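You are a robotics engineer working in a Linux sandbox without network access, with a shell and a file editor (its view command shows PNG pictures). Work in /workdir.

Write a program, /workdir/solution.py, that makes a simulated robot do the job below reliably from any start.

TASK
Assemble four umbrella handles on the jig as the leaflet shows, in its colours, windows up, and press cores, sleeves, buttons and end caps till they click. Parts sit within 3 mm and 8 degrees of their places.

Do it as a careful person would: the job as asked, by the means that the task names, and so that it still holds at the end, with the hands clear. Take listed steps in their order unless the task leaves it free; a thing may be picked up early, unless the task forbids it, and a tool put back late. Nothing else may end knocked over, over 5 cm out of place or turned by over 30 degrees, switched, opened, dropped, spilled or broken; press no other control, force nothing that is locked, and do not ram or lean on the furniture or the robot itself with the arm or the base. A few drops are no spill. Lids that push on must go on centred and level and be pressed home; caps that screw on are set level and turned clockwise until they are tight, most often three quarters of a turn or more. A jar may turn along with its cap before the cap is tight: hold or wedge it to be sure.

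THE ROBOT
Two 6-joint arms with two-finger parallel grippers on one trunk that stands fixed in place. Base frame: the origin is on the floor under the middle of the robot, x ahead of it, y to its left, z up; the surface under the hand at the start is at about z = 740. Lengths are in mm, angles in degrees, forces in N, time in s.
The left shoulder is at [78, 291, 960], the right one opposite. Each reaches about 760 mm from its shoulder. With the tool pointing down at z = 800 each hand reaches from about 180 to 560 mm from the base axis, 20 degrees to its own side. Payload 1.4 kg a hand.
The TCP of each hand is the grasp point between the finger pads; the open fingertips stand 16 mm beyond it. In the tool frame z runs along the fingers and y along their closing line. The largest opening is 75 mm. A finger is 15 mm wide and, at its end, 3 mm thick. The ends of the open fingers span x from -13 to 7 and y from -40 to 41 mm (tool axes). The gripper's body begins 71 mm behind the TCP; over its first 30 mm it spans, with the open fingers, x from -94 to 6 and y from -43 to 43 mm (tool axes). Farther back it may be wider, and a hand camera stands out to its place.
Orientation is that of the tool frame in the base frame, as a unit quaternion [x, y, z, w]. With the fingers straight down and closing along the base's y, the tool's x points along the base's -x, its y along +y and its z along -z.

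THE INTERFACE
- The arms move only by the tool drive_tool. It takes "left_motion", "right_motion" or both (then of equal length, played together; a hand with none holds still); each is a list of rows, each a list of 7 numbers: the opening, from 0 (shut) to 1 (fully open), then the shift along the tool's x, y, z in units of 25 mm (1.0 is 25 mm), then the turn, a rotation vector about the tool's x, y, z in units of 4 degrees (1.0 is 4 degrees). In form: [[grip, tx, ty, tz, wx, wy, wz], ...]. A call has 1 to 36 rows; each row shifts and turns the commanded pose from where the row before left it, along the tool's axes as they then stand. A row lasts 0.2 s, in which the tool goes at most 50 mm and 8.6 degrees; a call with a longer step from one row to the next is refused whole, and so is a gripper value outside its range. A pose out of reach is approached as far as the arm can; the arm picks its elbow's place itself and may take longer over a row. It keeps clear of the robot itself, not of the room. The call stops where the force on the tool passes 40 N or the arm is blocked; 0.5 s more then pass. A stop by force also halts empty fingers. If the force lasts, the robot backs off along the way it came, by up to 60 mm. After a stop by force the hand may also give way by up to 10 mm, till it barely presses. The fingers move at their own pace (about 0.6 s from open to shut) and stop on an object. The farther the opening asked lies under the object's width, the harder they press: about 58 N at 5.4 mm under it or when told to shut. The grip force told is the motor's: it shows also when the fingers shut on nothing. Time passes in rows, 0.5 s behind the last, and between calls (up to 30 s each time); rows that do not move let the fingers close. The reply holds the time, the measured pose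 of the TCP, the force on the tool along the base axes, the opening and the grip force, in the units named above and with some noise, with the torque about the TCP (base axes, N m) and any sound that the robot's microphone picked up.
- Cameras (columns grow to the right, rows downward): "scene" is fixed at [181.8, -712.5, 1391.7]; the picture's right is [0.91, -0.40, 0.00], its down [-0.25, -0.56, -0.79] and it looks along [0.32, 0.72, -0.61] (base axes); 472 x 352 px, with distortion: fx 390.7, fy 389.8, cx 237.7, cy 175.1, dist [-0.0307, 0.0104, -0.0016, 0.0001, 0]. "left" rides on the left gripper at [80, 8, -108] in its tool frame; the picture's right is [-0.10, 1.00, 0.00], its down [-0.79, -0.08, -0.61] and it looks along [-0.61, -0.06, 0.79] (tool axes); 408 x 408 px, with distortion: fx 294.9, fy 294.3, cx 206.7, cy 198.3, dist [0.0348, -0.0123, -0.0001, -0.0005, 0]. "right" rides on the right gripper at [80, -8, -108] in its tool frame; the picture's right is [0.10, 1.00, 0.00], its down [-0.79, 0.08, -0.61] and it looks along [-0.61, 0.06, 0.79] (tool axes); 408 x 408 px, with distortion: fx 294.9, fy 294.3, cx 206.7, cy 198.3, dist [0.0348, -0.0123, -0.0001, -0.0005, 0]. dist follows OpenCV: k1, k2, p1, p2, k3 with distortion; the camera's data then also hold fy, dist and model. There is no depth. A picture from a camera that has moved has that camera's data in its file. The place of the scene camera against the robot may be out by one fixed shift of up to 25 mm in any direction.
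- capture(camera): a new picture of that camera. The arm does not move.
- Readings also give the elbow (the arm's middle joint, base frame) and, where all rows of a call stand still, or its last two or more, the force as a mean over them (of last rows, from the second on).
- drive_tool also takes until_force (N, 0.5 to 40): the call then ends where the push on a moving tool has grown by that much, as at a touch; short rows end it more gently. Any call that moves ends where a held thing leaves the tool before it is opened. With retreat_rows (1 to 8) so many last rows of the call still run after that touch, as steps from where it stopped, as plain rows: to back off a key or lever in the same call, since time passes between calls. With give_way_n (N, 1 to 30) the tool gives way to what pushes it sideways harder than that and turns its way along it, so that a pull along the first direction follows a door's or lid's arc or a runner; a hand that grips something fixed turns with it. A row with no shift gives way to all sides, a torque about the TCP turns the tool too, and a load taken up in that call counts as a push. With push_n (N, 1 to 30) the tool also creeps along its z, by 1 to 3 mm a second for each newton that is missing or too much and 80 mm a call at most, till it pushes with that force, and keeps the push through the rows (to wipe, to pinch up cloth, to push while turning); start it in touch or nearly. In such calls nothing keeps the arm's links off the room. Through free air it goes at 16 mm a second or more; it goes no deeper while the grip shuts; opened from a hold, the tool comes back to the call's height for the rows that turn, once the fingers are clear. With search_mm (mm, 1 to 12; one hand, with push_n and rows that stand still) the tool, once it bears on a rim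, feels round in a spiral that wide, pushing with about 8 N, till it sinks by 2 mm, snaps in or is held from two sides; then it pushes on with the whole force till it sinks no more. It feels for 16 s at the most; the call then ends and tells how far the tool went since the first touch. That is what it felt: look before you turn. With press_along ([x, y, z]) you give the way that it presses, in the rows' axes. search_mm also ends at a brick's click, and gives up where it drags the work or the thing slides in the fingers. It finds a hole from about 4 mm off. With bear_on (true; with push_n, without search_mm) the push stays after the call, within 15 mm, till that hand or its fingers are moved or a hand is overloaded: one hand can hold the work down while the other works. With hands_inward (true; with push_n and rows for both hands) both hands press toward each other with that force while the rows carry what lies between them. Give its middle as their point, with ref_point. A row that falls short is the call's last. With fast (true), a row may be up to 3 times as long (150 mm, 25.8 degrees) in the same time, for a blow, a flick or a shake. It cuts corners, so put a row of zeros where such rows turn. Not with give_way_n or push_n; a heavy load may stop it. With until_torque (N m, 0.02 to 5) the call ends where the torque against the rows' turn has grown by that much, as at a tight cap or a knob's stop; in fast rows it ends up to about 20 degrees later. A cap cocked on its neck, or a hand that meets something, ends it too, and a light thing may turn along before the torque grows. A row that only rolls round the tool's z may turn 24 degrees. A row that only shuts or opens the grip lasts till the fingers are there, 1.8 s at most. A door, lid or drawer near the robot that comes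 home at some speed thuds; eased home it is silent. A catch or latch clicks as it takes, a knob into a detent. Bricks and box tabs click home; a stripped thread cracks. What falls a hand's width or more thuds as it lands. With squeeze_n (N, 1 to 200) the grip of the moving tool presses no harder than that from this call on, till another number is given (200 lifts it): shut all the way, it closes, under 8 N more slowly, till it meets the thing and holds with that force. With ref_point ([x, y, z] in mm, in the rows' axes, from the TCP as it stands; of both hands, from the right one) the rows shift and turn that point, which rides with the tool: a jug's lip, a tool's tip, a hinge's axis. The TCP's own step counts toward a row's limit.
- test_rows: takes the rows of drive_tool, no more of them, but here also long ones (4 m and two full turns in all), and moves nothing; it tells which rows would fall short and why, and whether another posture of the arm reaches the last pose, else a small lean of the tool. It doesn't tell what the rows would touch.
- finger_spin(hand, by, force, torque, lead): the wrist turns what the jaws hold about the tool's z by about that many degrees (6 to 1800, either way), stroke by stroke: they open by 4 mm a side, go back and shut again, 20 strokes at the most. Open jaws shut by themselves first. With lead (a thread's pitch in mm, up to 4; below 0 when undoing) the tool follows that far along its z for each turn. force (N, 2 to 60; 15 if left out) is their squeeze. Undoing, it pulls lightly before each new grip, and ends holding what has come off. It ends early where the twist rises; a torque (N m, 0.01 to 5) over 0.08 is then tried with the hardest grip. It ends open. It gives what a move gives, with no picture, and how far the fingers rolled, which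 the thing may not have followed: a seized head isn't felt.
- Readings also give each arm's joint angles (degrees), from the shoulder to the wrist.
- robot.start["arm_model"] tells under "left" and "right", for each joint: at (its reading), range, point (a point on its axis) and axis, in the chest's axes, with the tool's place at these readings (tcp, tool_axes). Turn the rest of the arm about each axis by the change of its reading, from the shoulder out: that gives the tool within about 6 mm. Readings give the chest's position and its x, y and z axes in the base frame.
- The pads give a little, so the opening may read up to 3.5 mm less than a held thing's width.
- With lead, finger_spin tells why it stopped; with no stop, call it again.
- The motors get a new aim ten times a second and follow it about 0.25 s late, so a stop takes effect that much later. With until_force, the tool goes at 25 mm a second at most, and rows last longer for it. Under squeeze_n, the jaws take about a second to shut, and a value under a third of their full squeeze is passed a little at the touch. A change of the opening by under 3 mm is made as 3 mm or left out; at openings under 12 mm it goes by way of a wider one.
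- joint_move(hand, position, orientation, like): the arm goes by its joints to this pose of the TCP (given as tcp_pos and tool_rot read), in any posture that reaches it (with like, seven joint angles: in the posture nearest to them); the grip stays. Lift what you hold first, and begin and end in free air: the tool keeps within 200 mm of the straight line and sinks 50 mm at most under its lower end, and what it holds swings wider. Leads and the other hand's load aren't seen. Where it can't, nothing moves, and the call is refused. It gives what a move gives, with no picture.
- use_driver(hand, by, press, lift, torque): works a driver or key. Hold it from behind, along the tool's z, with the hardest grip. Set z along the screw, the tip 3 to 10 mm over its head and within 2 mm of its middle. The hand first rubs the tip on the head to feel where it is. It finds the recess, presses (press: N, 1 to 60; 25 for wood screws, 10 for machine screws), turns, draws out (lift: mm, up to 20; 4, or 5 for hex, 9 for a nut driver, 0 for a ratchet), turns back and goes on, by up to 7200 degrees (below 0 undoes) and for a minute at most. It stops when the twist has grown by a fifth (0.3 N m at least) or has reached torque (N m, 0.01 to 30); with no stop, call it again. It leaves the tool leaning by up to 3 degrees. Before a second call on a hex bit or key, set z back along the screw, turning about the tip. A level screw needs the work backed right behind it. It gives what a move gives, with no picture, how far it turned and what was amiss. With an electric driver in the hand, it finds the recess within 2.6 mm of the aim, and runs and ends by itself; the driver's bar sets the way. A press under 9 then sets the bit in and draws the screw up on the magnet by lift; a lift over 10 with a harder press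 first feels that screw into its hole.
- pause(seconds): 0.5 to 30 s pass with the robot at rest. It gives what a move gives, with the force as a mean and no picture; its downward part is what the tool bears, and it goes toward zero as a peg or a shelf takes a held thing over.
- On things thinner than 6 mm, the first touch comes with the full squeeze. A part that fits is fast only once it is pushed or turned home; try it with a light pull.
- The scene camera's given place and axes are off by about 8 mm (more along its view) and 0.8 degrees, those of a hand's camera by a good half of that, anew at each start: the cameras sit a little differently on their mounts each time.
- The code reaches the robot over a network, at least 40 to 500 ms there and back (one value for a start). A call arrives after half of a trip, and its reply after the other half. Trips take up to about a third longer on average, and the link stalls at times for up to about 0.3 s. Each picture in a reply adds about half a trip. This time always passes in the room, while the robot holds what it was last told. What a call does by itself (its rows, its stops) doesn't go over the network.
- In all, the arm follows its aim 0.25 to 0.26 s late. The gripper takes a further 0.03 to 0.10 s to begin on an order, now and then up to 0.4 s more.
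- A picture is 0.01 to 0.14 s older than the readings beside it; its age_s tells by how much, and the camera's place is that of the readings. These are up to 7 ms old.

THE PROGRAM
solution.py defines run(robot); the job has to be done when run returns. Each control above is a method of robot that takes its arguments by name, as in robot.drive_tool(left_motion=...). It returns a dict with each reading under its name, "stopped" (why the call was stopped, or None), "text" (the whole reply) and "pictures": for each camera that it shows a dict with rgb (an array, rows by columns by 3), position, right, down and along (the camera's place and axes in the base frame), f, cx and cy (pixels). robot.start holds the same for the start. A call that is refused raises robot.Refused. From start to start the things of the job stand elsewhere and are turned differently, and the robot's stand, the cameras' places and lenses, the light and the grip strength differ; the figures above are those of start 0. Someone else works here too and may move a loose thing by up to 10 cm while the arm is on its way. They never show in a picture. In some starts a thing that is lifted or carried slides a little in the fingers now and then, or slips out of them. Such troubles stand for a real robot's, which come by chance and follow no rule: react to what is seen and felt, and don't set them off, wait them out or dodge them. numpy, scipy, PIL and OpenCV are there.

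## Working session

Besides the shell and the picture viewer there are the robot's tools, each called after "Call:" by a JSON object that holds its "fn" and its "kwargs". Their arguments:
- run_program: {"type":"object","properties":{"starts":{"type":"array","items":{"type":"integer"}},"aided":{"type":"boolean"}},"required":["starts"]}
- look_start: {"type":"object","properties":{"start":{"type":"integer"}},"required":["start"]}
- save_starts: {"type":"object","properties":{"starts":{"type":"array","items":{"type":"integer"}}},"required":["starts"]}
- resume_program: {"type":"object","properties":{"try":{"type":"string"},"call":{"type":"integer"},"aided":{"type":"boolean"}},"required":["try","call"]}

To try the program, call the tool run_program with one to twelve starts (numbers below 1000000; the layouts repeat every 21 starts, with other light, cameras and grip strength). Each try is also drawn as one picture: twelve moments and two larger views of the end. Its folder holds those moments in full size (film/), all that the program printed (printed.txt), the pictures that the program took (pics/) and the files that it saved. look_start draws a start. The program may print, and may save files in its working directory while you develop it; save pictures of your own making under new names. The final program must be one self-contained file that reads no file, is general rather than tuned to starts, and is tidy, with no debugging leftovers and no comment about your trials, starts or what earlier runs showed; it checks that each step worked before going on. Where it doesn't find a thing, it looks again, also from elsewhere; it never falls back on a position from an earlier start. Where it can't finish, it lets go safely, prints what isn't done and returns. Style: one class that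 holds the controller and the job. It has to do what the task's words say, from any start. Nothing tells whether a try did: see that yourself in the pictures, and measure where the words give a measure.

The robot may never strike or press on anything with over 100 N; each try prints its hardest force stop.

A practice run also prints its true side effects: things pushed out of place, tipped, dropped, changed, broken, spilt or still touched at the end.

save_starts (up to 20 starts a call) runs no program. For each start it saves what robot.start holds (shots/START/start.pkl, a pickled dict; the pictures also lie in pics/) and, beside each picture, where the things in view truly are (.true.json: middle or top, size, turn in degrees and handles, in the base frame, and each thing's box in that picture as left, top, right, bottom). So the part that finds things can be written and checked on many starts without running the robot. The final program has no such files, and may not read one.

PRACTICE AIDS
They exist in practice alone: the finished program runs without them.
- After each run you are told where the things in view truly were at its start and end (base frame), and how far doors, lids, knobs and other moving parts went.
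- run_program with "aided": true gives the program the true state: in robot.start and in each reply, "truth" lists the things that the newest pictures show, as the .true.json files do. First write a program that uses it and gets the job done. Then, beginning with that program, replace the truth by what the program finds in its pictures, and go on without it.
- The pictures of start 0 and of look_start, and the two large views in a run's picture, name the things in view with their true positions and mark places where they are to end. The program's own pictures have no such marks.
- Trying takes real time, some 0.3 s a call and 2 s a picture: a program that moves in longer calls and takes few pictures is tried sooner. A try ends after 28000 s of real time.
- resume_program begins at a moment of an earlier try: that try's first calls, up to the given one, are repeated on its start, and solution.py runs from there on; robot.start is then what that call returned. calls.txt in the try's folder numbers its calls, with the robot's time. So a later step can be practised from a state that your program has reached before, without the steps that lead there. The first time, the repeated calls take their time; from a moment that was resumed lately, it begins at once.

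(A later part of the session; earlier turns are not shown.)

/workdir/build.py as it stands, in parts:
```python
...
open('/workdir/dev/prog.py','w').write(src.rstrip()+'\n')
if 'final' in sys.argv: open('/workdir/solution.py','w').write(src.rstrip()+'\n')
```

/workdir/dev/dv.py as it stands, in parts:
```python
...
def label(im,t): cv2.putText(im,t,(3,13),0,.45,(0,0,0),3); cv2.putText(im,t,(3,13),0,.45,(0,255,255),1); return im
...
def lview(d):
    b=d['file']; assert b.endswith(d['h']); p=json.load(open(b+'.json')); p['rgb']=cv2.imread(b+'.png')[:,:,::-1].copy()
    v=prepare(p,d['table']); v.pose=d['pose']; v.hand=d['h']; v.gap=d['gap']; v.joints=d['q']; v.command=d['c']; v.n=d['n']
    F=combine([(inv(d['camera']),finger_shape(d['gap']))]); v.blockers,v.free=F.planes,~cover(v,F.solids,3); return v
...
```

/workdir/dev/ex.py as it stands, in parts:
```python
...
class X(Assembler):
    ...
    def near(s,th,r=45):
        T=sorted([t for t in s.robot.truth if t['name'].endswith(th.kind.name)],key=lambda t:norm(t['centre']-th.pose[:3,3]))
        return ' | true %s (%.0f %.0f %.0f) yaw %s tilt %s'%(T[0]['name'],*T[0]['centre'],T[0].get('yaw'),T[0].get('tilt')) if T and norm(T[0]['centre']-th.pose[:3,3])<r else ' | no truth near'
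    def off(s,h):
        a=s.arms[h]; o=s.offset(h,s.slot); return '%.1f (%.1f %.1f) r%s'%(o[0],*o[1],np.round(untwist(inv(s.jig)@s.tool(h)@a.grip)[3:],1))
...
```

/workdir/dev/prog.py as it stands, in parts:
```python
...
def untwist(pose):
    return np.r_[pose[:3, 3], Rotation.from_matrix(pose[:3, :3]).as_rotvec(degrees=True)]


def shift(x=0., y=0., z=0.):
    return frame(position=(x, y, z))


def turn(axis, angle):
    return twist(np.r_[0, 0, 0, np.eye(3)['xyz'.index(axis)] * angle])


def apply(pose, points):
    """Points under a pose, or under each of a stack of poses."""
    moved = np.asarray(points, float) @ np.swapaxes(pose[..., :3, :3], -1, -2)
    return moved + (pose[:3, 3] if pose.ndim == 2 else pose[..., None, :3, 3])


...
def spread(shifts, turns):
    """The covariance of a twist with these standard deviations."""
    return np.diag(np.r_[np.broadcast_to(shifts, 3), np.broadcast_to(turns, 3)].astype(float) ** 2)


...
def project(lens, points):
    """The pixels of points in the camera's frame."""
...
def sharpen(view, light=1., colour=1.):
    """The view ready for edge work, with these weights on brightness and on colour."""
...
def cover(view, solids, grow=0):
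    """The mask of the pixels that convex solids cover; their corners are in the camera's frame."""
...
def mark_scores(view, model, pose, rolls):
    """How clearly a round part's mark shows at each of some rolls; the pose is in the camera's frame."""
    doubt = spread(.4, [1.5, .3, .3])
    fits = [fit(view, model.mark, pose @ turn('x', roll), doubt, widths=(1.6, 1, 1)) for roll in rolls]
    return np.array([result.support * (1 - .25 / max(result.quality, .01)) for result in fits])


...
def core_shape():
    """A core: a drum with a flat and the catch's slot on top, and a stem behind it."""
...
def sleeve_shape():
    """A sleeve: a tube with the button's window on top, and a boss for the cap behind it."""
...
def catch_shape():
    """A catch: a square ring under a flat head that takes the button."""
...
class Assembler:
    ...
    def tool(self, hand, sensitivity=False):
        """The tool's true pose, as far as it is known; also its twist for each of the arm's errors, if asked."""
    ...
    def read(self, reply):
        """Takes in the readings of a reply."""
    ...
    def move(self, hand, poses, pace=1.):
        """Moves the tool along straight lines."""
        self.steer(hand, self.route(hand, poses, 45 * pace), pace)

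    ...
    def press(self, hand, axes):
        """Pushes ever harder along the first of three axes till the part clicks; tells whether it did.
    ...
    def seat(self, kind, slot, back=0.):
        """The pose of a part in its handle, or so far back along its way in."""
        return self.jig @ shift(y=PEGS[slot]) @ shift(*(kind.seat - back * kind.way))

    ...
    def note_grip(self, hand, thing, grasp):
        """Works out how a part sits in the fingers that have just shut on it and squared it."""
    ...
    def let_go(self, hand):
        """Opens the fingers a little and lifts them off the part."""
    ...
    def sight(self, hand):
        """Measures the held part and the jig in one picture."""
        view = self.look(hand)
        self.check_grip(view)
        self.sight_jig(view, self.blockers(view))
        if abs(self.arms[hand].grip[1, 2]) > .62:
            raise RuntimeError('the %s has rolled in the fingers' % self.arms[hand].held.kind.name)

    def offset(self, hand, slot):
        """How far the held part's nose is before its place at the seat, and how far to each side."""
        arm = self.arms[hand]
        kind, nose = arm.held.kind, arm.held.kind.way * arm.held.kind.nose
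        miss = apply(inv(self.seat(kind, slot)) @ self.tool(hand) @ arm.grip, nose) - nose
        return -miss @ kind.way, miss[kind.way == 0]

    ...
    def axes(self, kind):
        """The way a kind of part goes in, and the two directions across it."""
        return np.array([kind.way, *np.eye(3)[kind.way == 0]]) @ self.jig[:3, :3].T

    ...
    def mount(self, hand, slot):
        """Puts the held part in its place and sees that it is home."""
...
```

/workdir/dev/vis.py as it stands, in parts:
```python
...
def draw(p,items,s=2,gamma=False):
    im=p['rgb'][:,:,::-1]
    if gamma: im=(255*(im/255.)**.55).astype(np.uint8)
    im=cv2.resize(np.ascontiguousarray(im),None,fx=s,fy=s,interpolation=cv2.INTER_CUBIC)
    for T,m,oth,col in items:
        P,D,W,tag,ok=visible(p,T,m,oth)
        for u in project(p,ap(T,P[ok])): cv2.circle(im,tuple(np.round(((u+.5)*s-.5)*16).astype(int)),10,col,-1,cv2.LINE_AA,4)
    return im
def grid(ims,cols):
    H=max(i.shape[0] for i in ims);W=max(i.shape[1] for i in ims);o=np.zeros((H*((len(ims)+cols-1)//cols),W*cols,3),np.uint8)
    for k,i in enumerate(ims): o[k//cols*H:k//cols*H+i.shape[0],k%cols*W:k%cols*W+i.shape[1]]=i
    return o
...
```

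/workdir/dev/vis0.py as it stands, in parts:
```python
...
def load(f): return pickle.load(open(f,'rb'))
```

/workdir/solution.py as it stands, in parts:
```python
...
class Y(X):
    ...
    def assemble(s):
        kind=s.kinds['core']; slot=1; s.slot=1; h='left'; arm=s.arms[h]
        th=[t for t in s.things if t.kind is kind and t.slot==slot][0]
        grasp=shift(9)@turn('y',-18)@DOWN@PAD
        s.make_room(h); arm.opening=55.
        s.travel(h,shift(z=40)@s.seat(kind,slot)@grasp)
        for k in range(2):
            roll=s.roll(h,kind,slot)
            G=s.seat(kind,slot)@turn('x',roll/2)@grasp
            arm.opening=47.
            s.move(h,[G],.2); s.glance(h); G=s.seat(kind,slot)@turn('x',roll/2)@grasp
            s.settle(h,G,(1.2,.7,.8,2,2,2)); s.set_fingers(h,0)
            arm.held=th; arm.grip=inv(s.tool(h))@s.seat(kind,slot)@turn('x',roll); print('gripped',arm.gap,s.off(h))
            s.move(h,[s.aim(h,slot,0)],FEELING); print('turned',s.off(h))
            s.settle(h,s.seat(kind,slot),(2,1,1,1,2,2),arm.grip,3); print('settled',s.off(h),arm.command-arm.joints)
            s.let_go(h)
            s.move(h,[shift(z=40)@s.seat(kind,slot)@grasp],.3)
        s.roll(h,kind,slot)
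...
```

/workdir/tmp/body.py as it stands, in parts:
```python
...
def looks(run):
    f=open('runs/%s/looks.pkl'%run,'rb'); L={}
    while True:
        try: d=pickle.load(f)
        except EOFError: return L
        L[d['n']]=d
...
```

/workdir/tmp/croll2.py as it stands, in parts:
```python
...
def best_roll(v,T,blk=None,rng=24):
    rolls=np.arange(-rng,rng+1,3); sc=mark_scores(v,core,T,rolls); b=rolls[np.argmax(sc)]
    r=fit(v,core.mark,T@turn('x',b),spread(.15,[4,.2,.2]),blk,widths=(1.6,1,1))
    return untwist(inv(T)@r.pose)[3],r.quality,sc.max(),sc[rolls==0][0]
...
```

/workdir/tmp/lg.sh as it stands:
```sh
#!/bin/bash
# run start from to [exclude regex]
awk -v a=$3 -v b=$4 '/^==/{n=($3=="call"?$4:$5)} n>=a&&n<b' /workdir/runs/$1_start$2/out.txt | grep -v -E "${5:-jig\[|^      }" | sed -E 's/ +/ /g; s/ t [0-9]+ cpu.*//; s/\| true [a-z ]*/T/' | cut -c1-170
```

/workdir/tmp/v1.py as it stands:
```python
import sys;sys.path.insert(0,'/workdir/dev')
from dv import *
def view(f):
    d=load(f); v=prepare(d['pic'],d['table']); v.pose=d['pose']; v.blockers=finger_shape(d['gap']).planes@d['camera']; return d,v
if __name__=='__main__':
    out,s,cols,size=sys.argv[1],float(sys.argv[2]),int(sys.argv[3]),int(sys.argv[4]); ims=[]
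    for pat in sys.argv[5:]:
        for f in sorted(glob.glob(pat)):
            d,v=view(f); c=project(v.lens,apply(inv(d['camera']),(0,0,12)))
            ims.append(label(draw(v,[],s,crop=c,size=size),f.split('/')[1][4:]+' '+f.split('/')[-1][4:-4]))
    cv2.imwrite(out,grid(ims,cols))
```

Call:
{"fn": "resume_program", "kwargs": {"try": "065_start639", "call": 282, "aided": true}}

```text
start 639: the program ran to its end; ended at 512 s after 29 calls; force stops 0; side effects: none; picture: runs/066_start639/film.png
truly, at the start (base frame, mm): beige catch middle [601.0, -188.0, 753.0], turned -85.0 degrees; beige catch middle [339.0, 101.0, 753.0], turned -40.0 degrees; beige catch middle [271.0, 140.0, 753.0], turned -96.0 degrees; beige catch middle [480.0, -258.0, 751.0], turned 93.0 degrees; sprung core middle [260.0, -118.0, 767.0], turned -176.0 degrees; sprung core middle [264.0, -180.0, 767.0], turned -176.0 degrees; sprung core middle [269.0, -242.0, 767.0], turned -176.0 degrees; sprung core middle [273.0, -304.0, 767.0], turned -176.0 degrees; black grip sleeve middle [309.0, 277.0, 770.0], turned -176.0 degrees; blue grip sleeve middle [301.0, 401.0, 770.0], turned -176.0 degrees; pink grip sleeve middle [305.0, 339.0, 770.0], turned -176.0 degrees; teal grip sleeve middle [313.0, 215.0, 770.0], turned -176.0 degrees; red button middle [468.0, -412.0, 744.0], turned -46.0 degrees; white button middle [354.0, -323.0, 748.0], turned 31.0 degrees; black button middle [278.0, -412.0, 744.0], turned 3.0 degrees; yellow button middle [401.0, -402.0, 744.0], turned 170.0 degrees
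truly, at the end (base frame, mm): beige catch middle [601.0, -188.0, 753.0], turned -85.0 degrees; beige catch middle [444.0, 191.0, 786.0], turned 0.0 degrees; beige catch middle [480.0, -258.0, 751.0], turned 93.0 degrees; sprung core middle [433.0, 190.0, 782.0], turned -90.0 degrees; sprung core middle [433.0, 110.0, 782.0], turned -90.0 degrees; sprung core middle [433.0, 30.0, 782.0], turned -90.0 degrees; red button middle [468.0, -412.0, 744.0], turned -46.0 degrees; white button middle [354.0, -323.0, 748.0], turned 31.0 degrees; black button middle [278.0, -412.0, 744.0], turned 3.0 degrees; yellow button middle [401.0, -402.0, 744.0], turned 170.0 degrees; leaflet middle [718.0, 98.0, 873.0], turned -83.0 degrees; core holder middle [267.0, -211.0, 750.0], turned -86.0 degrees; ring holder middle [411.0, -229.0, 751.0], turned -88.0 degrees; cap holder middle [466.0, 397.0, 749.0], turned -102.0 degrees
```

```bash
cd /workdir && cat runs/066_start639/out.txt | cut -c1-200
```

```text
   jig[284] True [ 0.95  0.97  0.06 -0.02 -0.02  0.19]
ROLL[284] 14.4 q 0.57 sup 20.0  | true sprung core (433 110 782) yaw -90.0 tilt 90
   jig[286] True [-0.52 -0.11 -0.39  0.15 -0.01 -0.08]
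   settle 0.41 in 2 
gripped 33.3 -0.0 (0.0 0.0) r[14.4 -0.   0. ]
turned 0.2 (0.2 -1.7) r[ 2.1 -0.6 -0.3]
   settle 2.43 in 3 [ 0.17 -0.34  1.94 -1.4   0.31  0.22]
settled 0.2 (0.3 -1.8) r[ 1.4 -0.3 -0.2] [-1.24 -1.97  0.2   0.56 -2.14  0.53]
   jig[298] True [-0.3  -0.2  -0.13  0.04  0.04 -0.04]
ROLL[298] 14.2 q 0.59 sup 20.6  | true sprung core (433 110 782) yaw -90.0 tilt 90
   jig[300] True [-0.09 -0.09 -0.11  0.12 -0.06 -0.05]
   settle 0.54 in 1 
gripped 33.3 -0.0 (-0.0 0.0) r[14.2 -0.  -0. ]
turned 0.1 (0.9 -1.9) r[ 1.5 -0.4 -0.2]
   settle 2.61 in 3 [ 0.15 -1.2   2.12 -0.93  0.18  0.08]
settled 0.1 (1.2 -2.0) r[ 0.9 -0.2 -0.1] [-1.1  -2.06  0.1  -0.2  -1.96 -0.27]
   jig[311] True [-0.97 -0.31 -0.31  0.05  0.12 -0.04]
ROLL[311] 14.3 q 0.64 sup 22.4  | true sprung core (433 110 782) yaw -90.0 tilt 90
== end  call 311 t 512 cpu 2 MB 130
drag left [-0.26 -0.24 -0.05  0.08 -0.28 -0.08  0.2   0.2  -0.08  0.01  0.23 -0.08]
drag right [ 0.01  0.14 -0.15  0.02 -0.05 -0.05 -0.04 -0.06  0.04  0.16 -0.06  0.08]
```

```bash
cd /workdir && python - <<'E'
t=open('solution.py').read()
a=t.index("            s.move(h,[s.aim(h,slot,0)],FEELING)"); b=t.index("            s.move(h,[shift(z=40)@s.seat(kind,slot)@grasp],.3)")
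t=t[:a]+"""            s.press(h,-s.axes(kind)); print('pulled',s.off(h),arm.gap)
            s.sight(h); print(s.off(h),s.near(th))
            if s.offset(h,slot)[0]>5: s.mount(h,slot)
            else: s.let_go(h)
"""+t[b:]
t=t.replace("range(2)","range(1)").replace("arm.held=th; arm.grip=inv(s.tool(h))@s.seat(kind,slot)@turn('x',roll);","th.pose=s.seat(kind,slot)@turn('x',roll); s.note_grip(h,th,turn('x',-roll/2)@grasp);")
open('solution.py','w').write(t)
E
```

```text
(no output)
```

Call:
{"fn": "resume_program", "kwargs": {"try": "065_start639", "call": 282, "aided": true}}

```text
start 639: the program ran to its end; ended at 517 s after 38 calls; force stops 0; side effects: none; picture: runs/067_start639/film.png
truly, at the start (base frame, mm): beige catch middle [601.0, -188.0, 753.0], turned -85.0 degrees; beige catch middle [339.0, 101.0, 753.0], turned -40.0 degrees; beige catch middle [271.0, 140.0, 753.0], turned -96.0 degrees; beige catch middle [480.0, -258.0, 751.0], turned 93.0 degrees; sprung core middle [260.0, -118.0, 767.0], turned -176.0 degrees; sprung core middle [264.0, -180.0, 767.0], turned -176.0 degrees; sprung core middle [269.0, -242.0, 767.0], turned -176.0 degrees; sprung core middle [273.0, -304.0, 767.0], turned -176.0 degrees; black grip sleeve middle [309.0, 277.0, 770.0], turned -176.0 degrees; blue grip sleeve middle [301.0, 401.0, 770.0], turned -176.0 degrees; pink grip sleeve middle [305.0, 339.0, 770.0], turned -176.0 degrees; teal grip sleeve middle [313.0, 215.0, 770.0], turned -176.0 degrees; red button middle [468.0, -412.0, 744.0], turned -46.0 degrees; white button middle [354.0, -323.0, 748.0], turned 31.0 degrees; black button middle [278.0, -412.0, 744.0], turned 3.0 degrees; yellow button middle [401.0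, -402.0, 744.0], turned 170.0 degrees
truly, at the end (base frame, mm): beige catch middle [601.0, -188.0, 753.0], turned -85.0 degrees; beige catch middle [444.0, 191.0, 786.0], turned 0.0 degrees; beige catch middle [480.0, -258.0, 751.0], turned 93.0 degrees; sprung core middle [433.0, 190.0, 782.0], turned -90.0 degrees; sprung core middle [433.0, 110.0, 782.0], turned 90.0 degrees; sprung core middle [433.0, 30.0, 782.0], turned -90.0 degrees; red button middle [468.0, -412.0, 744.0], turned -46.0 degrees; white button middle [354.0, -323.0, 748.0], turned 31.0 degrees; black button middle [278.0, -412.0, 744.0], turned 3.0 degrees; yellow button middle [401.0, -402.0, 744.0], turned 170.0 degrees; leaflet middle [718.0, 98.0, 873.0], turned -83.0 degrees; core holder middle [267.0, -211.0, 750.0], turned -86.0 degrees; ring holder middle [411.0, -229.0, 751.0], turned -88.0 degrees; cap holder middle [466.0, 397.0, 749.0], turned -102.0 degrees
```

```bash
cd /workdir && cat runs/067_start639/out.txt | cut -c1-200; tail -42 runs/067_start639/calls.txt | cut -c1-60 | head -20
```

```text
   jig[284] True [ 0.62  1.04 -0.17  0.01  0.02  0.15]
ROLL[284] 14.5 q 0.59 sup 20.6  | true sprung core (433 110 782) yaw -90.0 tilt 90
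   jig[286] True [-0.07 -0.12 -0.22  0.13 -0.06 -0.07]
   settle 0.85 in 1 
gripped 33.2 0.0 (-0.1 -0.0) r[14.5 -0.  -0.4]
   [294] REPLY heard: pop
  press[295] False of 27.8 [-150.24   38.28    0.11]
pulled 157.3 (38.9 -11.5) r[23.5 33.3 -6.8] 33.2
   grip[296] gap 33.2 Q 0.50 [-0.05  0.19  0.4   0.21 -0.85  0.13] 
   jig[296] False [-0.  0. -0. -0.  0.  0.]
156.6 (38.7 -10.1) r[23.7 32.4 -6.9]  | no truth near
  mount[296]
   grip[298] gap 33.2 Q 0.44 [-0.19  0.09  0.5   0.23 -0.84  0.02] 
   jig[298] True [ 0.46  0.9   0.01 -0.09  0.07  0.19]
   grip[301] gap 33.2 Q 0.43 [ 0.04  0.01  0.28  0.13 -0.73 -0.06] 
   jig[301] True [-1.26 -0.47 -0.37  0.12  0.13 -0.16]
   grip[303] gap 33.2 Q 0.45 [ 0.01  0.05  0.34  0.21 -0.8   0.04] 
   jig[303] True [ 0.35  0.47 -0.31 -0.05  0.01  0.14]
   settle 0.48 in 2 
   grip[306] gap 33.2 Q 0.44 [ 0.07 -0.04  0.2   0.05 -0.75 -0.13] 
   jig[306] True [ 0.32  0.44 -0.06  0.06 -0.06  0.06]
   settle 0.93 in 0 
   slide 11.0 (-0.4 0.1) r[-0.3 -0.4 -0.2] -> 5.0 (-0.3 -0.3) r[-0.1 -0.4  0.1]
  entered[307] [0.   0.25]
   slide 5.0 (-0.3 -0.3) r[-0.1 -0.4  0.1] -> 1.4 (-0.1 -0.9) r[-0.   0.8 -0.3]
   [314] REPLY heard: snap
  press[315] True of 22.0 [2.15 0.64 0.46]
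  MOUNTED core 1 clicks 5
   jig[320] True [-0.47 -0.06 -0.07  0.09  0.03 -0.07]
ROLL[320] -1.5 q 0.59 sup 20.7  | true sprung core (433 110 782) yaw 90.0 tilt 90
== end  call 320 t 516 cpu 3 MB 169
drag left [ 0.02  0.   -0.11  0.11  0.08  0.02  0.02  0.07 -0.08 -0.03 -0.07 -0.02]
drag right [ 0.01  0.14 -0.15  0.02 -0.05 -0.05 -0.04 -0.06  0.04  0.16 -0.06  0.08]
279 466.2 s drive_tool
280 467.6 s drive_tool
281 469.3 s drive_tool
282 469.4 s capture
283 471.6 s drive_tool
284 471.8 s capture
285 474.1 s drive_tool
286 474.2 s capture
287 475.4 s drive_tool
288 477.1 s drive_tool
289 478.1 s drive_tool
290 479.4 s drive_tool
291 480.5 s drive_tool
292 481.6 s drive_tool
293 482.7 s drive_tool
294 484.9 s drive_tool
295 485.8 s drive_tool
296 486.0 s capture
297 489.1 s drive_tool
298 489.3 s capture
```

```bash
cd /workdir && cat > tmp/cr3.py <<'E'
from v1 import *
core=core_shape(); ims=[]
for run,s,ns in (('065',639,(126,128,130,132,136,138,140,142,145)),('067',639,(284,286,296,298,301,306))):
    L=looks(run,s)
    for c in ns:
        n=min({d['n'] for d in L},key=lambda m:abs(m-c)); D=[d for d in L if d['n']==n]; d=D[-1]; v=lview(d)
        T=inv(d['camera'])@d['grip'] if d['held'] else inv(d['pose'])@(d['thing'] if 'thing' in d else shift(433,110,782))
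        v.lens['rgb']=np.uint8(np.clip(v.lens['rgb']*2.5,0,255))
        ims.append(label(draw(v,[],2,crop=project(v.lens,apply(T,(10,0,8))),size=290),'%s %d %s'%(run,n,d['tag'])))
cv2.imwrite('tmp/o.png',grid(ims,5))
E
python tmp/cr3.py; bash tmp/lg.sh 065 639 114 159 | head -20
```

```text
== core 1 call 114
 inspect[114+9] black core (262 -181 766) yaw 3 tilt 3 s0.84 -> (264 -179 766) yaw 4 tilt 1 s0.89 T(264 -180 767) yaw -176.0 tilt 90
 pick[123] left cost 3.1 w 33.2 open 47.2 [ 5.4 1.2 6.9 -10. -0. 0. ] tool [-10. 0. 4.]
 locate[126] core True [-0.2 0.02 0.67 -0.29 1.12 -1.04] T(264 -180 767) yaw -176.0 tilt 90
 locate[128] core True [ 0.07 0.94 0.79 1.1 -0.12 0.82] T(264 -180 767) yaw -176.0 tilt 90
 locate[130] core True [-0.51 -0.12 0.11 0.66 0.53 -0.29] T(264 -179 767) yaw -84.0 tilt 90
 settle 0.98 in 4 
 grip[137] gap 33.0 Q 0.44 [-0.6 -0.22 0.34 0.13 0.05 0.2 ] 
 mount[137]
 grip[139] gap 33.0 Q 0.46 [-0.69 -0.1 0.41 0.11 0.17 0.26] 
 grip[142] gap 33.0 Q 0.46 [-0.71 -0.11 0.47 0.1 0.12 0.26] 
 grip[144] gap 33.0 Q 0.44 [-0.76 -0.08 0.55 0.11 0.08 0.27] 
 settle 0.78 in 2 
 grip[147] gap 33.0 Q 0.43 [-0.83 -0.06 0.65 0.1 0. 0.32] 
 settle 0.40 in 0 
 slide 11.3 (-0.1 0.2) r[-0.6 -0.2 0.2] -> 3.9 (0.2 -1.0) r[-0.7 -0.2 0.4]
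 entered[148] [0. 0.25]
 slide 3.9 (0.2 -1.0) r[-0.7 -0.2 0.4] -> 1.3 (0.3 -1.0) r[-0. 0.7 0.2]
 [155] REPLY heard: snap
 press[156] True of 21.6 [ 2.19 -0.38 0.28]
```

View /workdir/tmp/o.png

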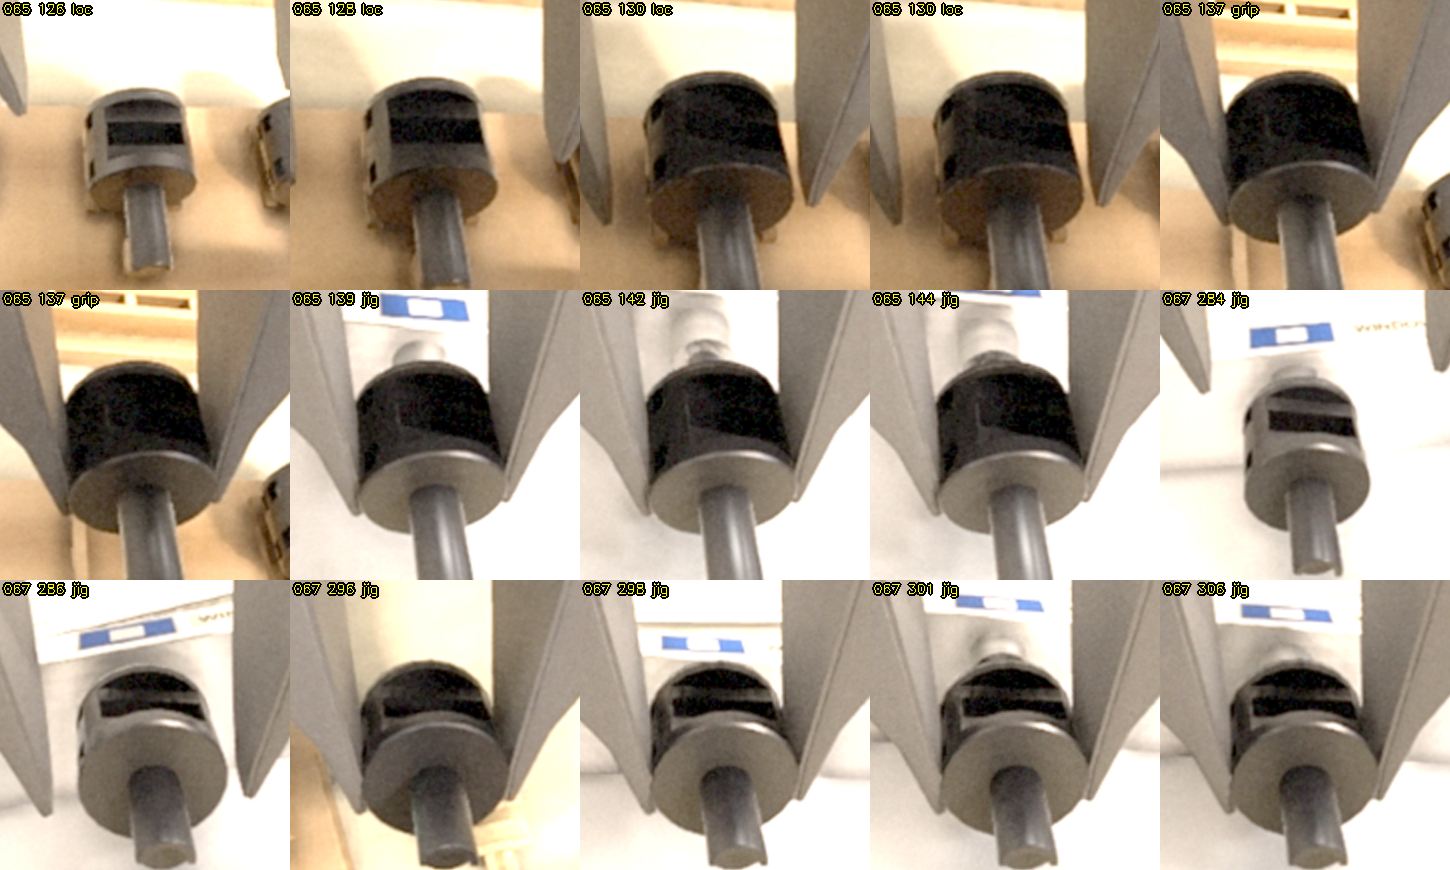

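```bash
cd /workdir && cat > tmp/cr4.py <<'E'
from v1 import *
from croll2 import best_roll
rows=[]
for dd in sorted(glob.glob('runs/0[3-6]*_start*/looks.pkl')):
    run,s=dd.split('/')[1].split('_start')
    try: L=looks(run,s)
    except Exception: continue
    out={}; held={}; cur=[]; locs=[]
    for d in L:
        if d['tag']=='jig' and d['held']=='catch':
            p=(inv(d['jig'])@d['pose']@inv(d['camera'])@d['grip'])[:3,3]; slot=int(np.argmin(abs(PEGS-p[1])))
            if abs(p[0]+30)<10 and abs(PEGS[slot]-p[1])<8 and p[2]>31 and len(out.setdefault(slot,[]))<2:
                out[slot].append(best_roll(sharpen(lview(d)),inv(d['pose'])@d['jig']@shift(-41.8,PEGS[slot],0),catch_shape().planes@inv(inv(d['camera'])@d['grip']))[0])
        if d['tag']=='look' and d['held']!='core': cur=[]
        if d['tag']=='loc': locs=(locs+[d])[-3:]
        if d['tag']=='grip' and d['held']=='core':
            J=inv(d['jig'])@d['pose']@inv(d['camera'])@d['grip']; slot=int(np.argmin(abs(PEGS-J[1,3]))); cur=cur+[d]
            if abs(J[0,3]+55)<8 and abs(J[2,3])<4: held[slot]=(cur,untwist(J)[3],locs)
    for k in out:
        if k in held and out[k]: rows.append((run,s,k,out[k],*held[k]))
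pickle.dump(rows,open('tmp/cr.pkl','wb')); print(len(rows))
f=np.array([np.mean(r[3]) for r in rows]); print(np.histogram(f,np.arange(-8,17)))
for r in rows:
    g=r[4][0]['grip']
    if abs(np.mean(r[3]))>3: print(r[:3],np.round(r[3],1),'believed %.1f lean %.0f pitch %.0f'%(r[5],np.degrees(np.arcsin(g[1,2])),np.degrees(np.arcsin(g[2,0]))),r[4][0]['h'],'z0 %.0f'%r[6][-1]['thing'][2,3])
import collections
print(sorted(collections.Counter((int(round(np.degrees(np.arcsin(r[4][0]['grip'][2,0]))/6)*6)) for r in rows).items()))
print(sorted(collections.Counter((int(round(np.degrees(np.arcsin(r[4][0]['grip'][1,2]))/10)*10)) for r in rows).items()))
E
time python tmp/cr4.py
```

```text
207
(array([ 0,  0,  0,  1,  0,  5, 11, 31, 79, 49, 21,  7,  1,  0,  0,  0,  0,  1,  0,  0,  0,  0,  1,  0]), array([-8, -7, -6, -5, -4, -3, -2, -1,  0,  1,  2,  3,  4,  5,  6,  7,  8,  9, 10, 11, 12, 13, 14, 15, 16]))
('041', '100', 0) [-0.1 19.3] believed 0.1 lean 1 pitch 36 left z0 769
('041', '102', 1) [3.  3.1] believed -0.3 lean 0 pitch 35 right z0 769
('041', '95', 0) [4.3 4.2] believed -0.2 lean 1 pitch 35 left z0 769
('048', '211', 1) [3.2 3.1] believed -1.1 lean 2 pitch 36 left z0 767
('048', '213', 1) [3.4 2.9] believed 0.2 lean 10 pitch 6 right z0 768
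('048', '218', 0) [4.1 3.8] believed 0.1 lean 1 pitch 35 left z0 769
('057', '50010', 2) [3.3 3.2] believed 1.5 lean 11 pitch -1 right z0 767
('065', '631', 0) [4.  3.8] believed 0.1 lean -1 pitch 41 left z0 758
('065', '638', 0) [-4.3 -3.7] believed -0.1 lean -2 pitch 35 left z0 768
('065', '639', 1) [14.3 14.2] believed -0.6 lean -10 pitch 2 left z0 768
('065', '645', 2) [3.  3.9] believed 0.6 lean 1 pitch 28 right z0 767
[(0, 21), (6, 22), (12, 22), (18, 20), (24, 76), (30, 21), (36, 18), (42, 7)]
[(-10, 6), (0, 184), (10, 17)]
real	0m30.732s
user	0m27.610s
sys	0m2.020s
```

```bash
cd /workdir && cat > tmp/cr5.py <<'E'
from v1 import *
core=core_shape(); rows=pickle.load(open('tmp/cr.pkl','rb')); ims=[]
sel=[r for r in rows if r[:3] in (('065','639',1),('065','638',0),('057','50010',2),('048','213',1),('065','631',0),('041','95',0))]+rows[3::35]
for r in sel:
    V=[lview(d) for d in r[4]]; d=r[4][-1]; T=inv(d['camera'])@d['grip']; v=V[-1]
    m=cover(v,[apply(T,core.solids[0])])&v.free
    A=np.mean([x.lens['rgb']*(70/np.mean(x.lens['rgb'][m])) for x in V],0)
    v.lens['rgb']=np.uint8(np.clip(A,0,255))
    ims.append(label(draw(v,[],3,False,crop=project(v.lens,apply(T,(0,0,3))),size=360),'%s %s true %.0f pitch %.0f'%(r[1],r[2],r[3][0]-r[5],np.degrees(np.arcsin(d['grip'][2,0])))))
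cv2.imwrite('tmp/o.png',grid(ims,4))
E
python tmp/cr5.py
```

```text
(no output)
```

View /workdir/tmp/o.png

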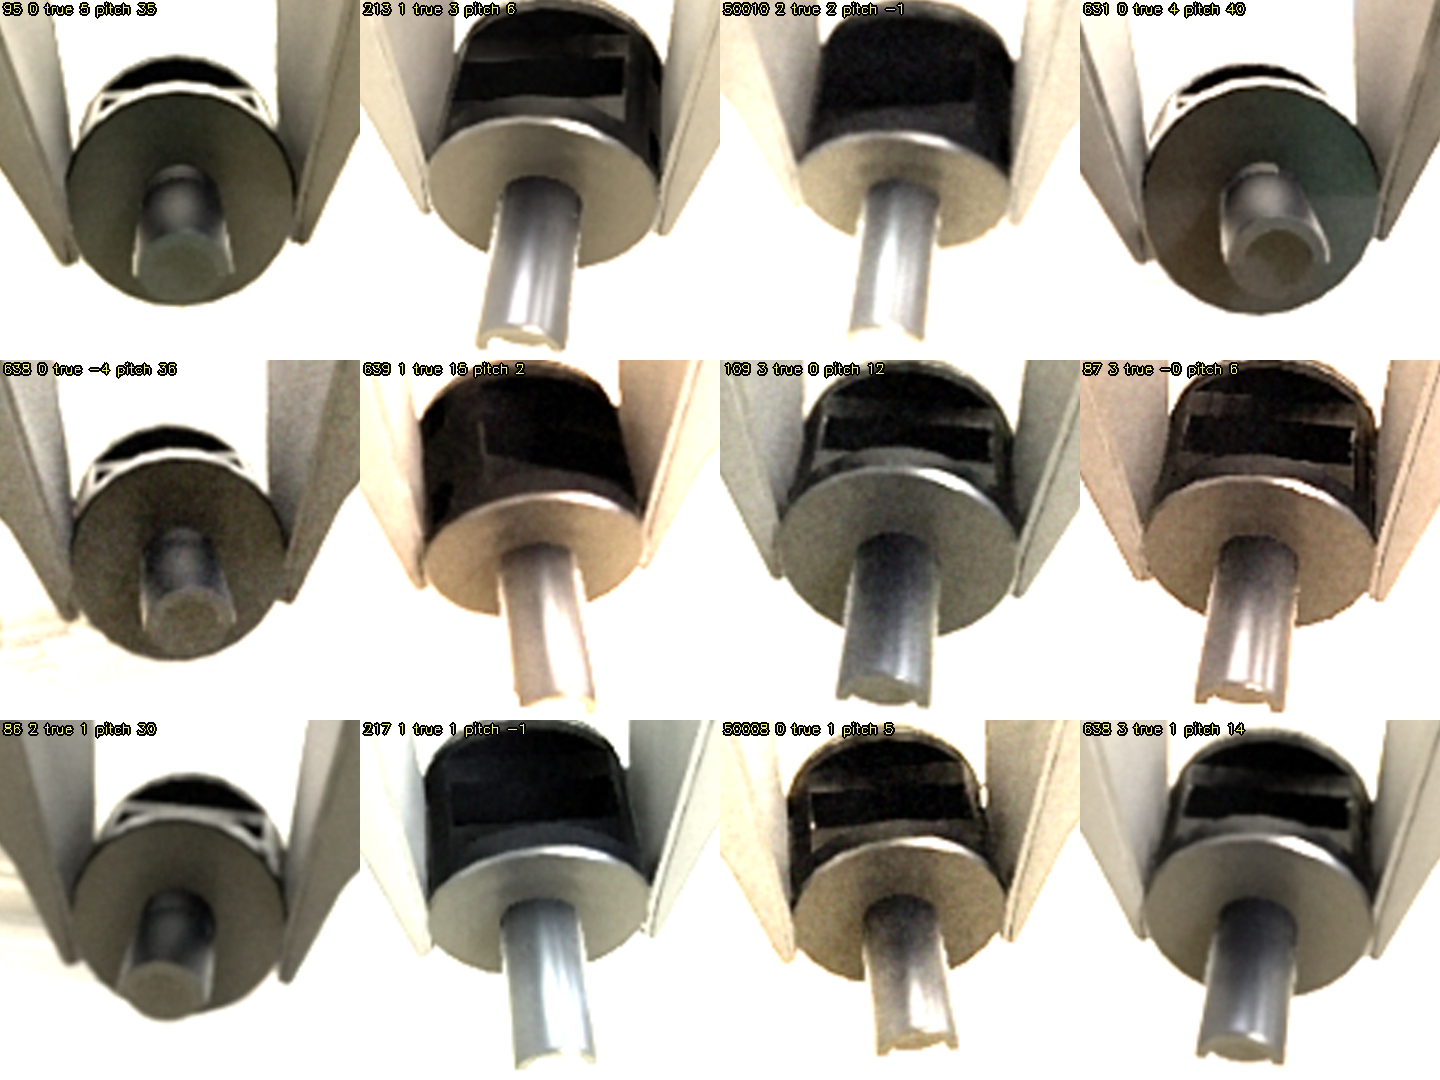

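```bash
cd /workdir && cat > tmp/cr6.py <<'E'
from v1 import *
core=core_shape(); rows=pickle.load(open('tmp/cr.pkl','rb')); rows=[r for r in rows if np.ptp(r[3])<3]
def est(v,T):
    rolls=np.arange(-30,31,3); sc=mark_scores(v,core,T,rolls); b=rolls[np.argmax(sc-abs(rolls)*.1)]
    r=fit(v,core.mark,T@turn('x',b),spread(.15,[4,.2,.2]),widths=(1.6,1,1))
    return untwist(inv(T)@r.pose)[3],r.quality,r.support
R=[]
for r in rows:
    V=[lview(d) for d in r[4][:4]]; d=r[4][-1]; T=inv(d['camera'])@d['grip']; v=V[-1]
    avg=Record(**{**vars(v),'rgb':np.mean([x.rgb for x in V],0)})
    lg=Record(**{**vars(v),'rgb':120*np.log(avg.rgb+8)})
    lg1=Record(**{**vars(v),'rgb':120*np.log(v.rgb+8.)})
    R.append([np.mean(r[3])-r[5],np.degrees(np.arcsin(d['grip'][2,0])),*est(sharpen(v),T),*est(sharpen(v,4,0),T),*est(sharpen(lg1,1,0),T),*est(sharpen(avg,4,0),T),*est(sharpen(lg,1,0),T)])
R=np.array(R); pickle.dump((R,[r[:3] for r in rows]),open('tmp/cr6.pkl','wb'))
for lo,hi in ((-9,3),(3,15),(15,27),(27,33),(33,50)):
    m=(R[:,1]>lo)&(R[:,1]<=hi); print('pitch',lo,hi,m.sum(),'raw %.1f %.1f'%(R[m,0].mean(),R[m,0].std()))
    for k,n in enumerate(('plain','x4','log','avg4','avglog')):
        e=R[m,2+3*k]-R[m,0]; print('   %7s med %.1f mad %.1f  worst %s  Q %.2f sup %.0f'%(n,np.median(e),1.48*np.median(abs(e-np.median(e))),np.round(e[np.argsort(-abs(e))[:4]],1),np.median(R[m,3+3*k]),np.median(R[m,4+3*k])))
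for r,x in zip(rows,R):
    if r[:3] in (('065','639',1),('065','638',0)): print(x)
E
time python tmp/cr6.py
```

```text
pitch -9 3 21 raw 1.0 3.4
     plain med -1.0 mad 26.9  worst [-32.2 -29.9 -29.7  26.5]  Q 0.01 sup 0
        x4 med 0.0 mad 2.6  worst [12.3 -5.3 -4.6  4.1]  Q 0.25 sup 9
       log med -0.4 mad 2.0  worst [-5.2 -4.9  4.5 -2.5]  Q 0.39 sup 14
      avg4 med 0.1 mad 2.1  worst [-2.8  2.1 -2.   1.9]  Q 0.28 sup 10
    avglog med 0.2 mad 2.3  worst [-3.7 -3.7 -2.2 -2. ]  Q 0.48 sup 17
pitch 3 15 44 raw 0.5 1.0
     plain med -0.2 mad 1.7  worst [ 3.5  3.  -2.9 -2.9]  Q 0.28 sup 10
        x4 med -0.0 mad 1.9  worst [ 3.1 -3.1 -2.8 -2.7]  Q 0.52 sup 18
       log med -0.1 mad 2.2  worst [-3.5  3.4 -3.1  3.1]  Q 0.58 sup 20
      avg4 med -0.1 mad 1.7  worst [-3.2  3.1 -2.9  2.4]  Q 0.52 sup 18
    avglog med -0.2 mad 2.1  worst [-3.7  3.5 -3.1 -3. ]  Q 0.60 sup 21
pitch 15 27 96 raw 0.6 1.2
     plain med -0.3 mad 1.4  worst [-5.2  5.1  4.3  3.7]  Q 0.40 sup 12
        x4 med -0.1 mad 1.7  worst [-4.9  4.9  4.6  4.2]  Q 0.53 sup 16
       log med -0.1 mad 2.5  worst [ 5.7  5.3 -5.1  5.1]  Q 0.51 sup 15
      avg4 med -0.0 mad 1.5  worst [4.9 4.6 4.5 4.2]  Q 0.52 sup 15
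    avglog med 0.3 mad 2.6  worst [ 5.3  5.1  5.  -4.7]  Q 0.53 sup 16
pitch 27 33 21 raw 1.2 1.1
     plain med -1.1 mad 1.8  worst [-3.6  3.5 -2.6 -2.5]  Q 0.48 sup 13
        x4 med -0.9 mad 1.9  worst [-3.5  3.5  3.1  2.9]  Q 0.54 sup 14
       log med 0.5 mad 3.8  worst [5.3 5.1 4.6 4.1]  Q 0.47 sup 13
      avg4 med -1.0 mad 0.9  worst [ 3.9 -3.8 -2.9 -2.8]  Q 0.55 sup 15
    avglog med -1.4 mad 2.3  worst [ 4.6  4.3 -3.8 -3.5]  Q 0.45 sup 12
pitch 33 50 24 raw 1.1 2.3
     plain med -2.0 mad 3.1  worst [11.2 -7.   6.5  6.1]  Q 0.54 sup 11
        x4 med -1.6 mad 3.4  worst [11.1 -7.   6.5 -5.5]  Q 0.56 sup 11
       log med -0.9 mad 5.6  worst [11.5 -7.8  6.7  6.6]  Q 0.50 sup 11
      avg4 med -2.3 mad 2.9  worst [ 9.  -7.7  6.4 -5.6]  Q 0.58 sup 12
    avglog med -1.7 mad 4.1  worst [ 8.8 -7.9 -5.7 -5.1]  Q 0.53 sup 11
[-3.93 36.3   0.47  0.44  9.44  0.39  0.48 10.15  0.72  0.42  8.85 -0.71  0.61 12.54  0.58  0.55 11.71]
[ 14.88   2.   -14.79   0.     0.05  11.3    0.18   5.04  14.9    0.24   6.98  14.63   0.14   4.09  11.2    0.3    8.56]
real	1m1.309s
user	0m58.429s
sys	0m0.711s
```

```bash
cd /workdir && cat > tmp/cr7.py <<'E'
from v1 import *
from multiprocessing import Pool
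core=core_shape(); rows=pickle.load(open('tmp/cr.pkl','rb')); rows=[r for r in rows if np.ptp(r[3])<3]
rolls=np.arange(-54,55,3)
def job(r):
    out=[]
    for d in r[4][:5]:
        v=lview(d); T=inv(d['camera'])@d['grip']
        lg=Record(**{**vars(v),'rgb':120*np.log(v.rgb+8.)})
        out.append([mark_scores(x,core,T,rolls) for x in (sharpen(v),sharpen(v,4,0),sharpen(v,8,0),sharpen(lg,2,0))])
    return np.mean(r[3])-r[5],np.degrees(np.arcsin(d['grip'][2,0])),np.array(out),r[:3]
with Pool(2) as p: R=p.map(job,rows)
pickle.dump(R,open('tmp/cr7.pkl','wb'))
E
time python tmp/cr7.py; cat > tmp/cr8.py <<'E'
from v1 import *
R=pickle.load(open('tmp/cr7.pkl','rb')); rolls=np.arange(-54,55,3)
np.set_printoptions(precision=0)
for r in R:
    if r[3] in (('065','639',1),('065','638',0),('057','50010',2)): print(r[3],r[0]); print(r[2].mean(0)[:,8:29])
for k,n in enumerate(('plain','x4','x8','log2')):
  for lo,hi in ((-9,3),(3,33),(33,50)):
    Q=[r for r in R if lo<r[1]<=hi]
    e1=np.array([rolls[np.argmax(s[k])]-r[0] for r in Q for s in r[2]]); e=np.array([rolls[np.argmax(r[2][:,k].mean(0))]-r[0] for r in Q])
    print(n,lo,hi,'single >6: %d/%d'%((abs(e1)>6).sum(),len(e1)),e1[np.argsort(-abs(e1))[:5]],'mean sd %.1f'%e.std(),e[np.argsort(-abs(e))[:5]])
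E
python tmp/cr8.py
```

```text
('057', '50010', 2) 1.7363534600969532
[[-6. -6. -6. -6. -6. -6. -6. -6. -6. -5. -6. -6. -7. -8. -8. -7. -7. -6. -7. -5. -4.]
 [-3. -3. -3. -3. -3. -3. -2. -2. -0.  2.  2.  1. -2. -4. -4. -4. -4. -4. -4. -5. -4.]
 [-0. -0. -1. -0. -1. -1. -1. -0.  2.  4.  4.  4. -0. -1. -1. -1. -1. -2. -2. -3. -2.]
 [ 1.  1.  1.  2.  1.  1.  1.  2.  4.  6.  8.  7.  3.  0.  2.  2.  2.  1.  1. -1.  1.]]
('065', '638', 0) -3.933983522784698
[[-1. -2. -1. -1. -0.  2.  4.  5.  6.  4.  6.  4.  1.  0. -0. -0. -1. -2. -2. -2. -2.]
 [-1. -2. -1. -0. -0.  2.  5.  5.  7.  5.  6.  5.  2.  1.  0. -0. -1. -1. -1. -1. -1.]
 [-1. -1. -1. -0. -0.  2.  5.  6.  7.  5.  7.  5.  2.  1.  0. -0. -1. -1. -1. -1. -1.]
 [-1. -1. -1. -0.  0.  2.  4.  5.  6.  4.  6.  5.  2.  0. -1. -1. -1. -1. -1. -1. -1.]]
('065', '639', 1) 14.878901220032205
[[-5. -3. -2. -4. -4. -1. -3. -5. -4. -8. -7. -6. -6. -6. -6. -5. -5. -6. -5. -5. -5.]
 [-6. -6. -6. -7. -7. -7. -7. -6. -7. -5. -4. -4. -4. -0.  1.  1. -1. -3. -3. -3. -4.]
 [-4. -5. -5. -4. -4. -4. -4. -4. -4. -4. -1. -2. -2.  2.  3.  2. -1. -1. -1. -1. -2.]
 [-2. -2. -2. -2. -1. -1. -1. -1. -1. -2.  2.  2.  0.  4.  6.  4. -0.  1.  1.  1. -0.]]
plain -9 3 single >6: 102/105 [-66. -66. -56. -56. -56.] mean sd 45.9 [-66. -56.  56. -55. -55.]
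plain 3 33 single >6: 31/804 [ 56.  56.  56.  54. -54.] mean sd 6.1 [-54. -48.   8.   7.  -5.]
plain 33 50 single >6: 22/120 [13. 12. 12. 12. 12.] mean sd 4.7 [12.  9.  8. -7. -7.]
x4 -9 3 single >6: 9/105 [-13. -12. -10. -10.  10.] mean sd 3.9 [-10.  10.  -5.  -5.   4.]
x4 3 33 single >6: 6/804 [ 7. -7. -7.  7.  7.] mean sd 1.9 [-5.  5.  4. -4.  4.]
x4 33 50 single >6: 24/120 [-13.  13.  13.  12.  12.] mean sd 4.4 [12.  9. -7. -7. -5.]
x8 -9 3 single >6: 6/105 [-15. -10.  10.  10.  -8.] mean sd 2.4 [-5. -5.  4. -3.  3.]
x8 3 33 single >6: 5/804 [ 7. -7.  7.  7.  6.] mean sd 1.9 [-5.  5.  4.  4. -4.]
x8 33 50 single >6: 23/120 [-13.  13.  13.  12.  12.] mean sd 4.4 [12.  9. -7. -7. -5.]
log2 -9 3 single >6: 9/105 [-24. -15. -10.  10.  10.] mean sd 2.1 [-5.  4.  3. -3.  2.]
log2 3 33 single >6: 12/804 [-10.  -9.  -9.   8.  -8.] mean sd 2.2 [-5. -5.  5.  4.  4.]
log2 33 50 single >6: 20/120 [-13.  12.  12. -10. -10.] mean sd 4.2 [-10.   9.   9.  -5.  -5.]
real	2m49.711s
user	5m19.354s
sys	0m9.488s
```

```bash
cd /workdir && cat > tmp/cr9.py <<'E'
from v1 import *
from multiprocessing import Pool
sl=sleeve_shape(); rolls=np.arange(-54,55,3)
def best_roll(v,T,blk=None,rng=24):
    rolls=np.arange(-rng,rng+1,3); sc=mark_scores(v,sl,T,rolls); b=rolls[np.argmax(sc)]
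    r=fit(v,sl.mark,T@turn('x',b),spread(.15,[4,.2,.2]),blk,widths=(1.6,1,1))
    return untwist(inv(T)@r.pose)[3]
def job(dd):
    run,s=dd.split('/')[1].split('_start'); rows=[]
    try: L=looks(run,s)
    except Exception: return []
    out={}; held={}; cur=[]
    for d in L:
        if d['tag']=='jig' and d['held']=='button':
            p=(inv(d['jig'])@d['pose']@inv(d['camera'])@d['grip'])[:3,3]; slot=int(np.argmin(abs(PEGS-p[1])))
            if abs(p[0]+30)<10 and abs(PEGS[slot]-p[1])<8 and p[2]>41 and slot not in out:
                out[slot]=best_roll(sharpen(lview(d),3 if slot==0 else 1),inv(d['pose'])@d['jig']@shift(-55.6,PEGS[slot],0))
        if d['tag']=='look' and d['held']!='sleeve': cur=[]
        if d['tag']=='grip' and d['held']=='sleeve':
            J=inv(d['jig'])@d['pose']@inv(d['camera'])@d['grip']; slot=int(np.argmin(abs(PEGS-J[1,3]))); cur=cur+[d]
            if abs(J[0,3]+90)<8 and abs(J[2,3])<5: held[slot]=(cur,untwist(J)[3])
    for k in out:
        if k in held:
            S=[]
            for d in held[k][0][:5]:
                v=lview(d); T=inv(d['camera'])@d['grip']; S.append([mark_scores(x,sl,T,rolls) for x in (sharpen(v),sharpen(v,8,1))])
            rows.append((out[k]-held[k][1],np.degrees(np.arcsin(d['grip'][2,0])),np.array(S),(run,s,k),out[k]))
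    return rows
with Pool(2) as p: R=sum(p.map(job,sorted(glob.glob('runs/0[4-6]*_start*/looks.pkl')),1),[])
pickle.dump(R,open('tmp/cr9.pkl','wb')); print(len(R),np.histogram([r[4] for r in R],np.arange(-9,10)))
print([(r[3],round(r[4],1),round(r[1])) for r in R if abs(r[4])>3.5])
E
time python tmp/cr9.py; cat > tmp/cr10.py <<'E'
from v1 import *
C=pickle.load(open('tmp/cr7.pkl','rb')); S=pickle.load(open('tmp/cr9.pkl','rb')); rolls=np.arange(-54,55,3)
def old(s,rel):
    b=np.argmax(np.where(abs(rel)<10,1.3*s+4,s)); return rel[b] if s[b]>1.3*s[rel==0].max(initial=0)+4 else 0
def new(a,c):
    def f(s,rel):
        b=np.argmax(s); return rel[b] if s[b]>a*s[abs(rel)<4].max()+c else 0
    return f
def sim(Q,k,rule):
    o=[]
    for dl in (0,9,15,27):
        E=[]
        for r in Q:
            for sg in ((1,-1) if dl else (1,)):
                bel=sg*dl
                for s in r[2]: bel+=rule(s[k],rolls-bel)
                E.append(bel-r[0])
        o.append('%d/%d'%((abs(np.array(E))>6.5).sum(),len(E))+(' sd %.1f'%np.std(E) if not dl else ''))
    return '  '.join(o)
for name,R,ks in (('core',C,(0,2)),('black',[r for r in S if r[3][2]==0],(0,1)),('col',[r for r in S if r[3][2]],(0,1))):
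  for lo,hi in ((-30,3),(3,33),(33,39),(39,50)):
    Q=[r for r in R if lo<r[1]<=hi]
    if not Q: continue
    print(name,lo,hi,'\n   old      ',sim(Q,ks[0],old),'\n   old x8   ',sim(Q,ks[1],old))
    for a,c in ((1.2,3),(1.3,4)): print('   new',a,c,sim(Q,ks[1],new(a,c)))
E
python tmp/cr10.py
```

```text
153 (array([ 0,  0,  0,  0,  0,  1,  3, 10, 60, 69,  6,  2,  0,  1,  0,  0,  0,  0]), array([-9, -8, -7, -6, -5, -4, -3, -2, -1,  0,  1,  2,  3,  4,  5,  6,  7,  8,  9]))
[(('041', '102', 1), np.float64(17.9), 11), (('041', '85', 0), np.float64(-3.6), 11), (('048', '213', 3), np.float64(4.6), 1)]
core -30 3 
   old       1/21 sd 3.4  40/42  41/42  42/42 
   old x8    0/21 sd 1.9  5/42  15/42  4/42
   new 1.2 3 1/21 sd 3.5  10/42  3/42  3/42
   new 1.3 4 0/21 sd 1.6  17/42  5/42  1/42
core 3 33 
   old       0/161 sd 1.2  132/322  156/322  96/322 
   old x8    0/161 sd 1.5  37/322  46/322  3/322
   new 1.2 3 0/161 sd 1.2  68/322  7/322  2/322
   new 1.3 4 0/161 sd 1.2  135/322  21/322  2/322
core 33 39 
   old       0/17 sd 2.6  11/34  10/34  0/34 
   old x8    0/17 sd 2.6  13/34  9/34  0/34
   new 1.2 3 0/17 sd 2.6  7/34  2/34  0/34
   new 1.3 4 0/17 sd 2.6  12/34  8/34  0/34
core 39 50 
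   old       0/7 sd 1.3  10/14  11/14  9/14 
   old x8    0/7 sd 1.3  10/14  10/14  10/14
   new 1.2 3 0/7 sd 1.3  9/14  9/14  6/14
   new 1.3 4 0/7 sd 1.3  12/14  11/14  8/14
black -30 3 
   old       0/8 sd 0.9  1/16  1/16  2/16 
   old x8    0/8 sd 0.9  0/16  0/16  0/16
   new 1.2 3 0/8 sd 0.9  0/16  0/16  0/16
   new 1.3 4 0/8 sd 0.9  0/16  0/16  0/16
black 3 33 
   old       0/31 sd 1.6  0/62  0/62  0/62 
   old x8    0/31 sd 1.6  0/62  0/62  0/62
   new 1.2 3 0/31 sd 1.6  0/62  0/62  0/62
   new 1.3 4 0/31 sd 1.6  0/62  0/62  0/62
col -30 3 
   old       0/25 sd 0.7  0/50  0/50  0/50 
   old x8    0/25 sd 0.7  0/50  0/50  0/50
   new 1.2 3 0/25 sd 0.7  0/50  0/50  0/50
   new 1.3 4 0/25 sd 0.7  0/50  0/50  0/50
col 3 33 
   old       1/89 sd 2.0  2/178  3/178  2/178 
   old x8    1/89 sd 2.0  2/178  2/178  2/178
   new 1.2 3 1/89 sd 2.0  2/178  2/178  2/178
   new 1.3 4 1/89 sd 2.0  3/178  2/178  2/178
real	1m4.031s
user	1m57.254s
sys	0m5.112s
```

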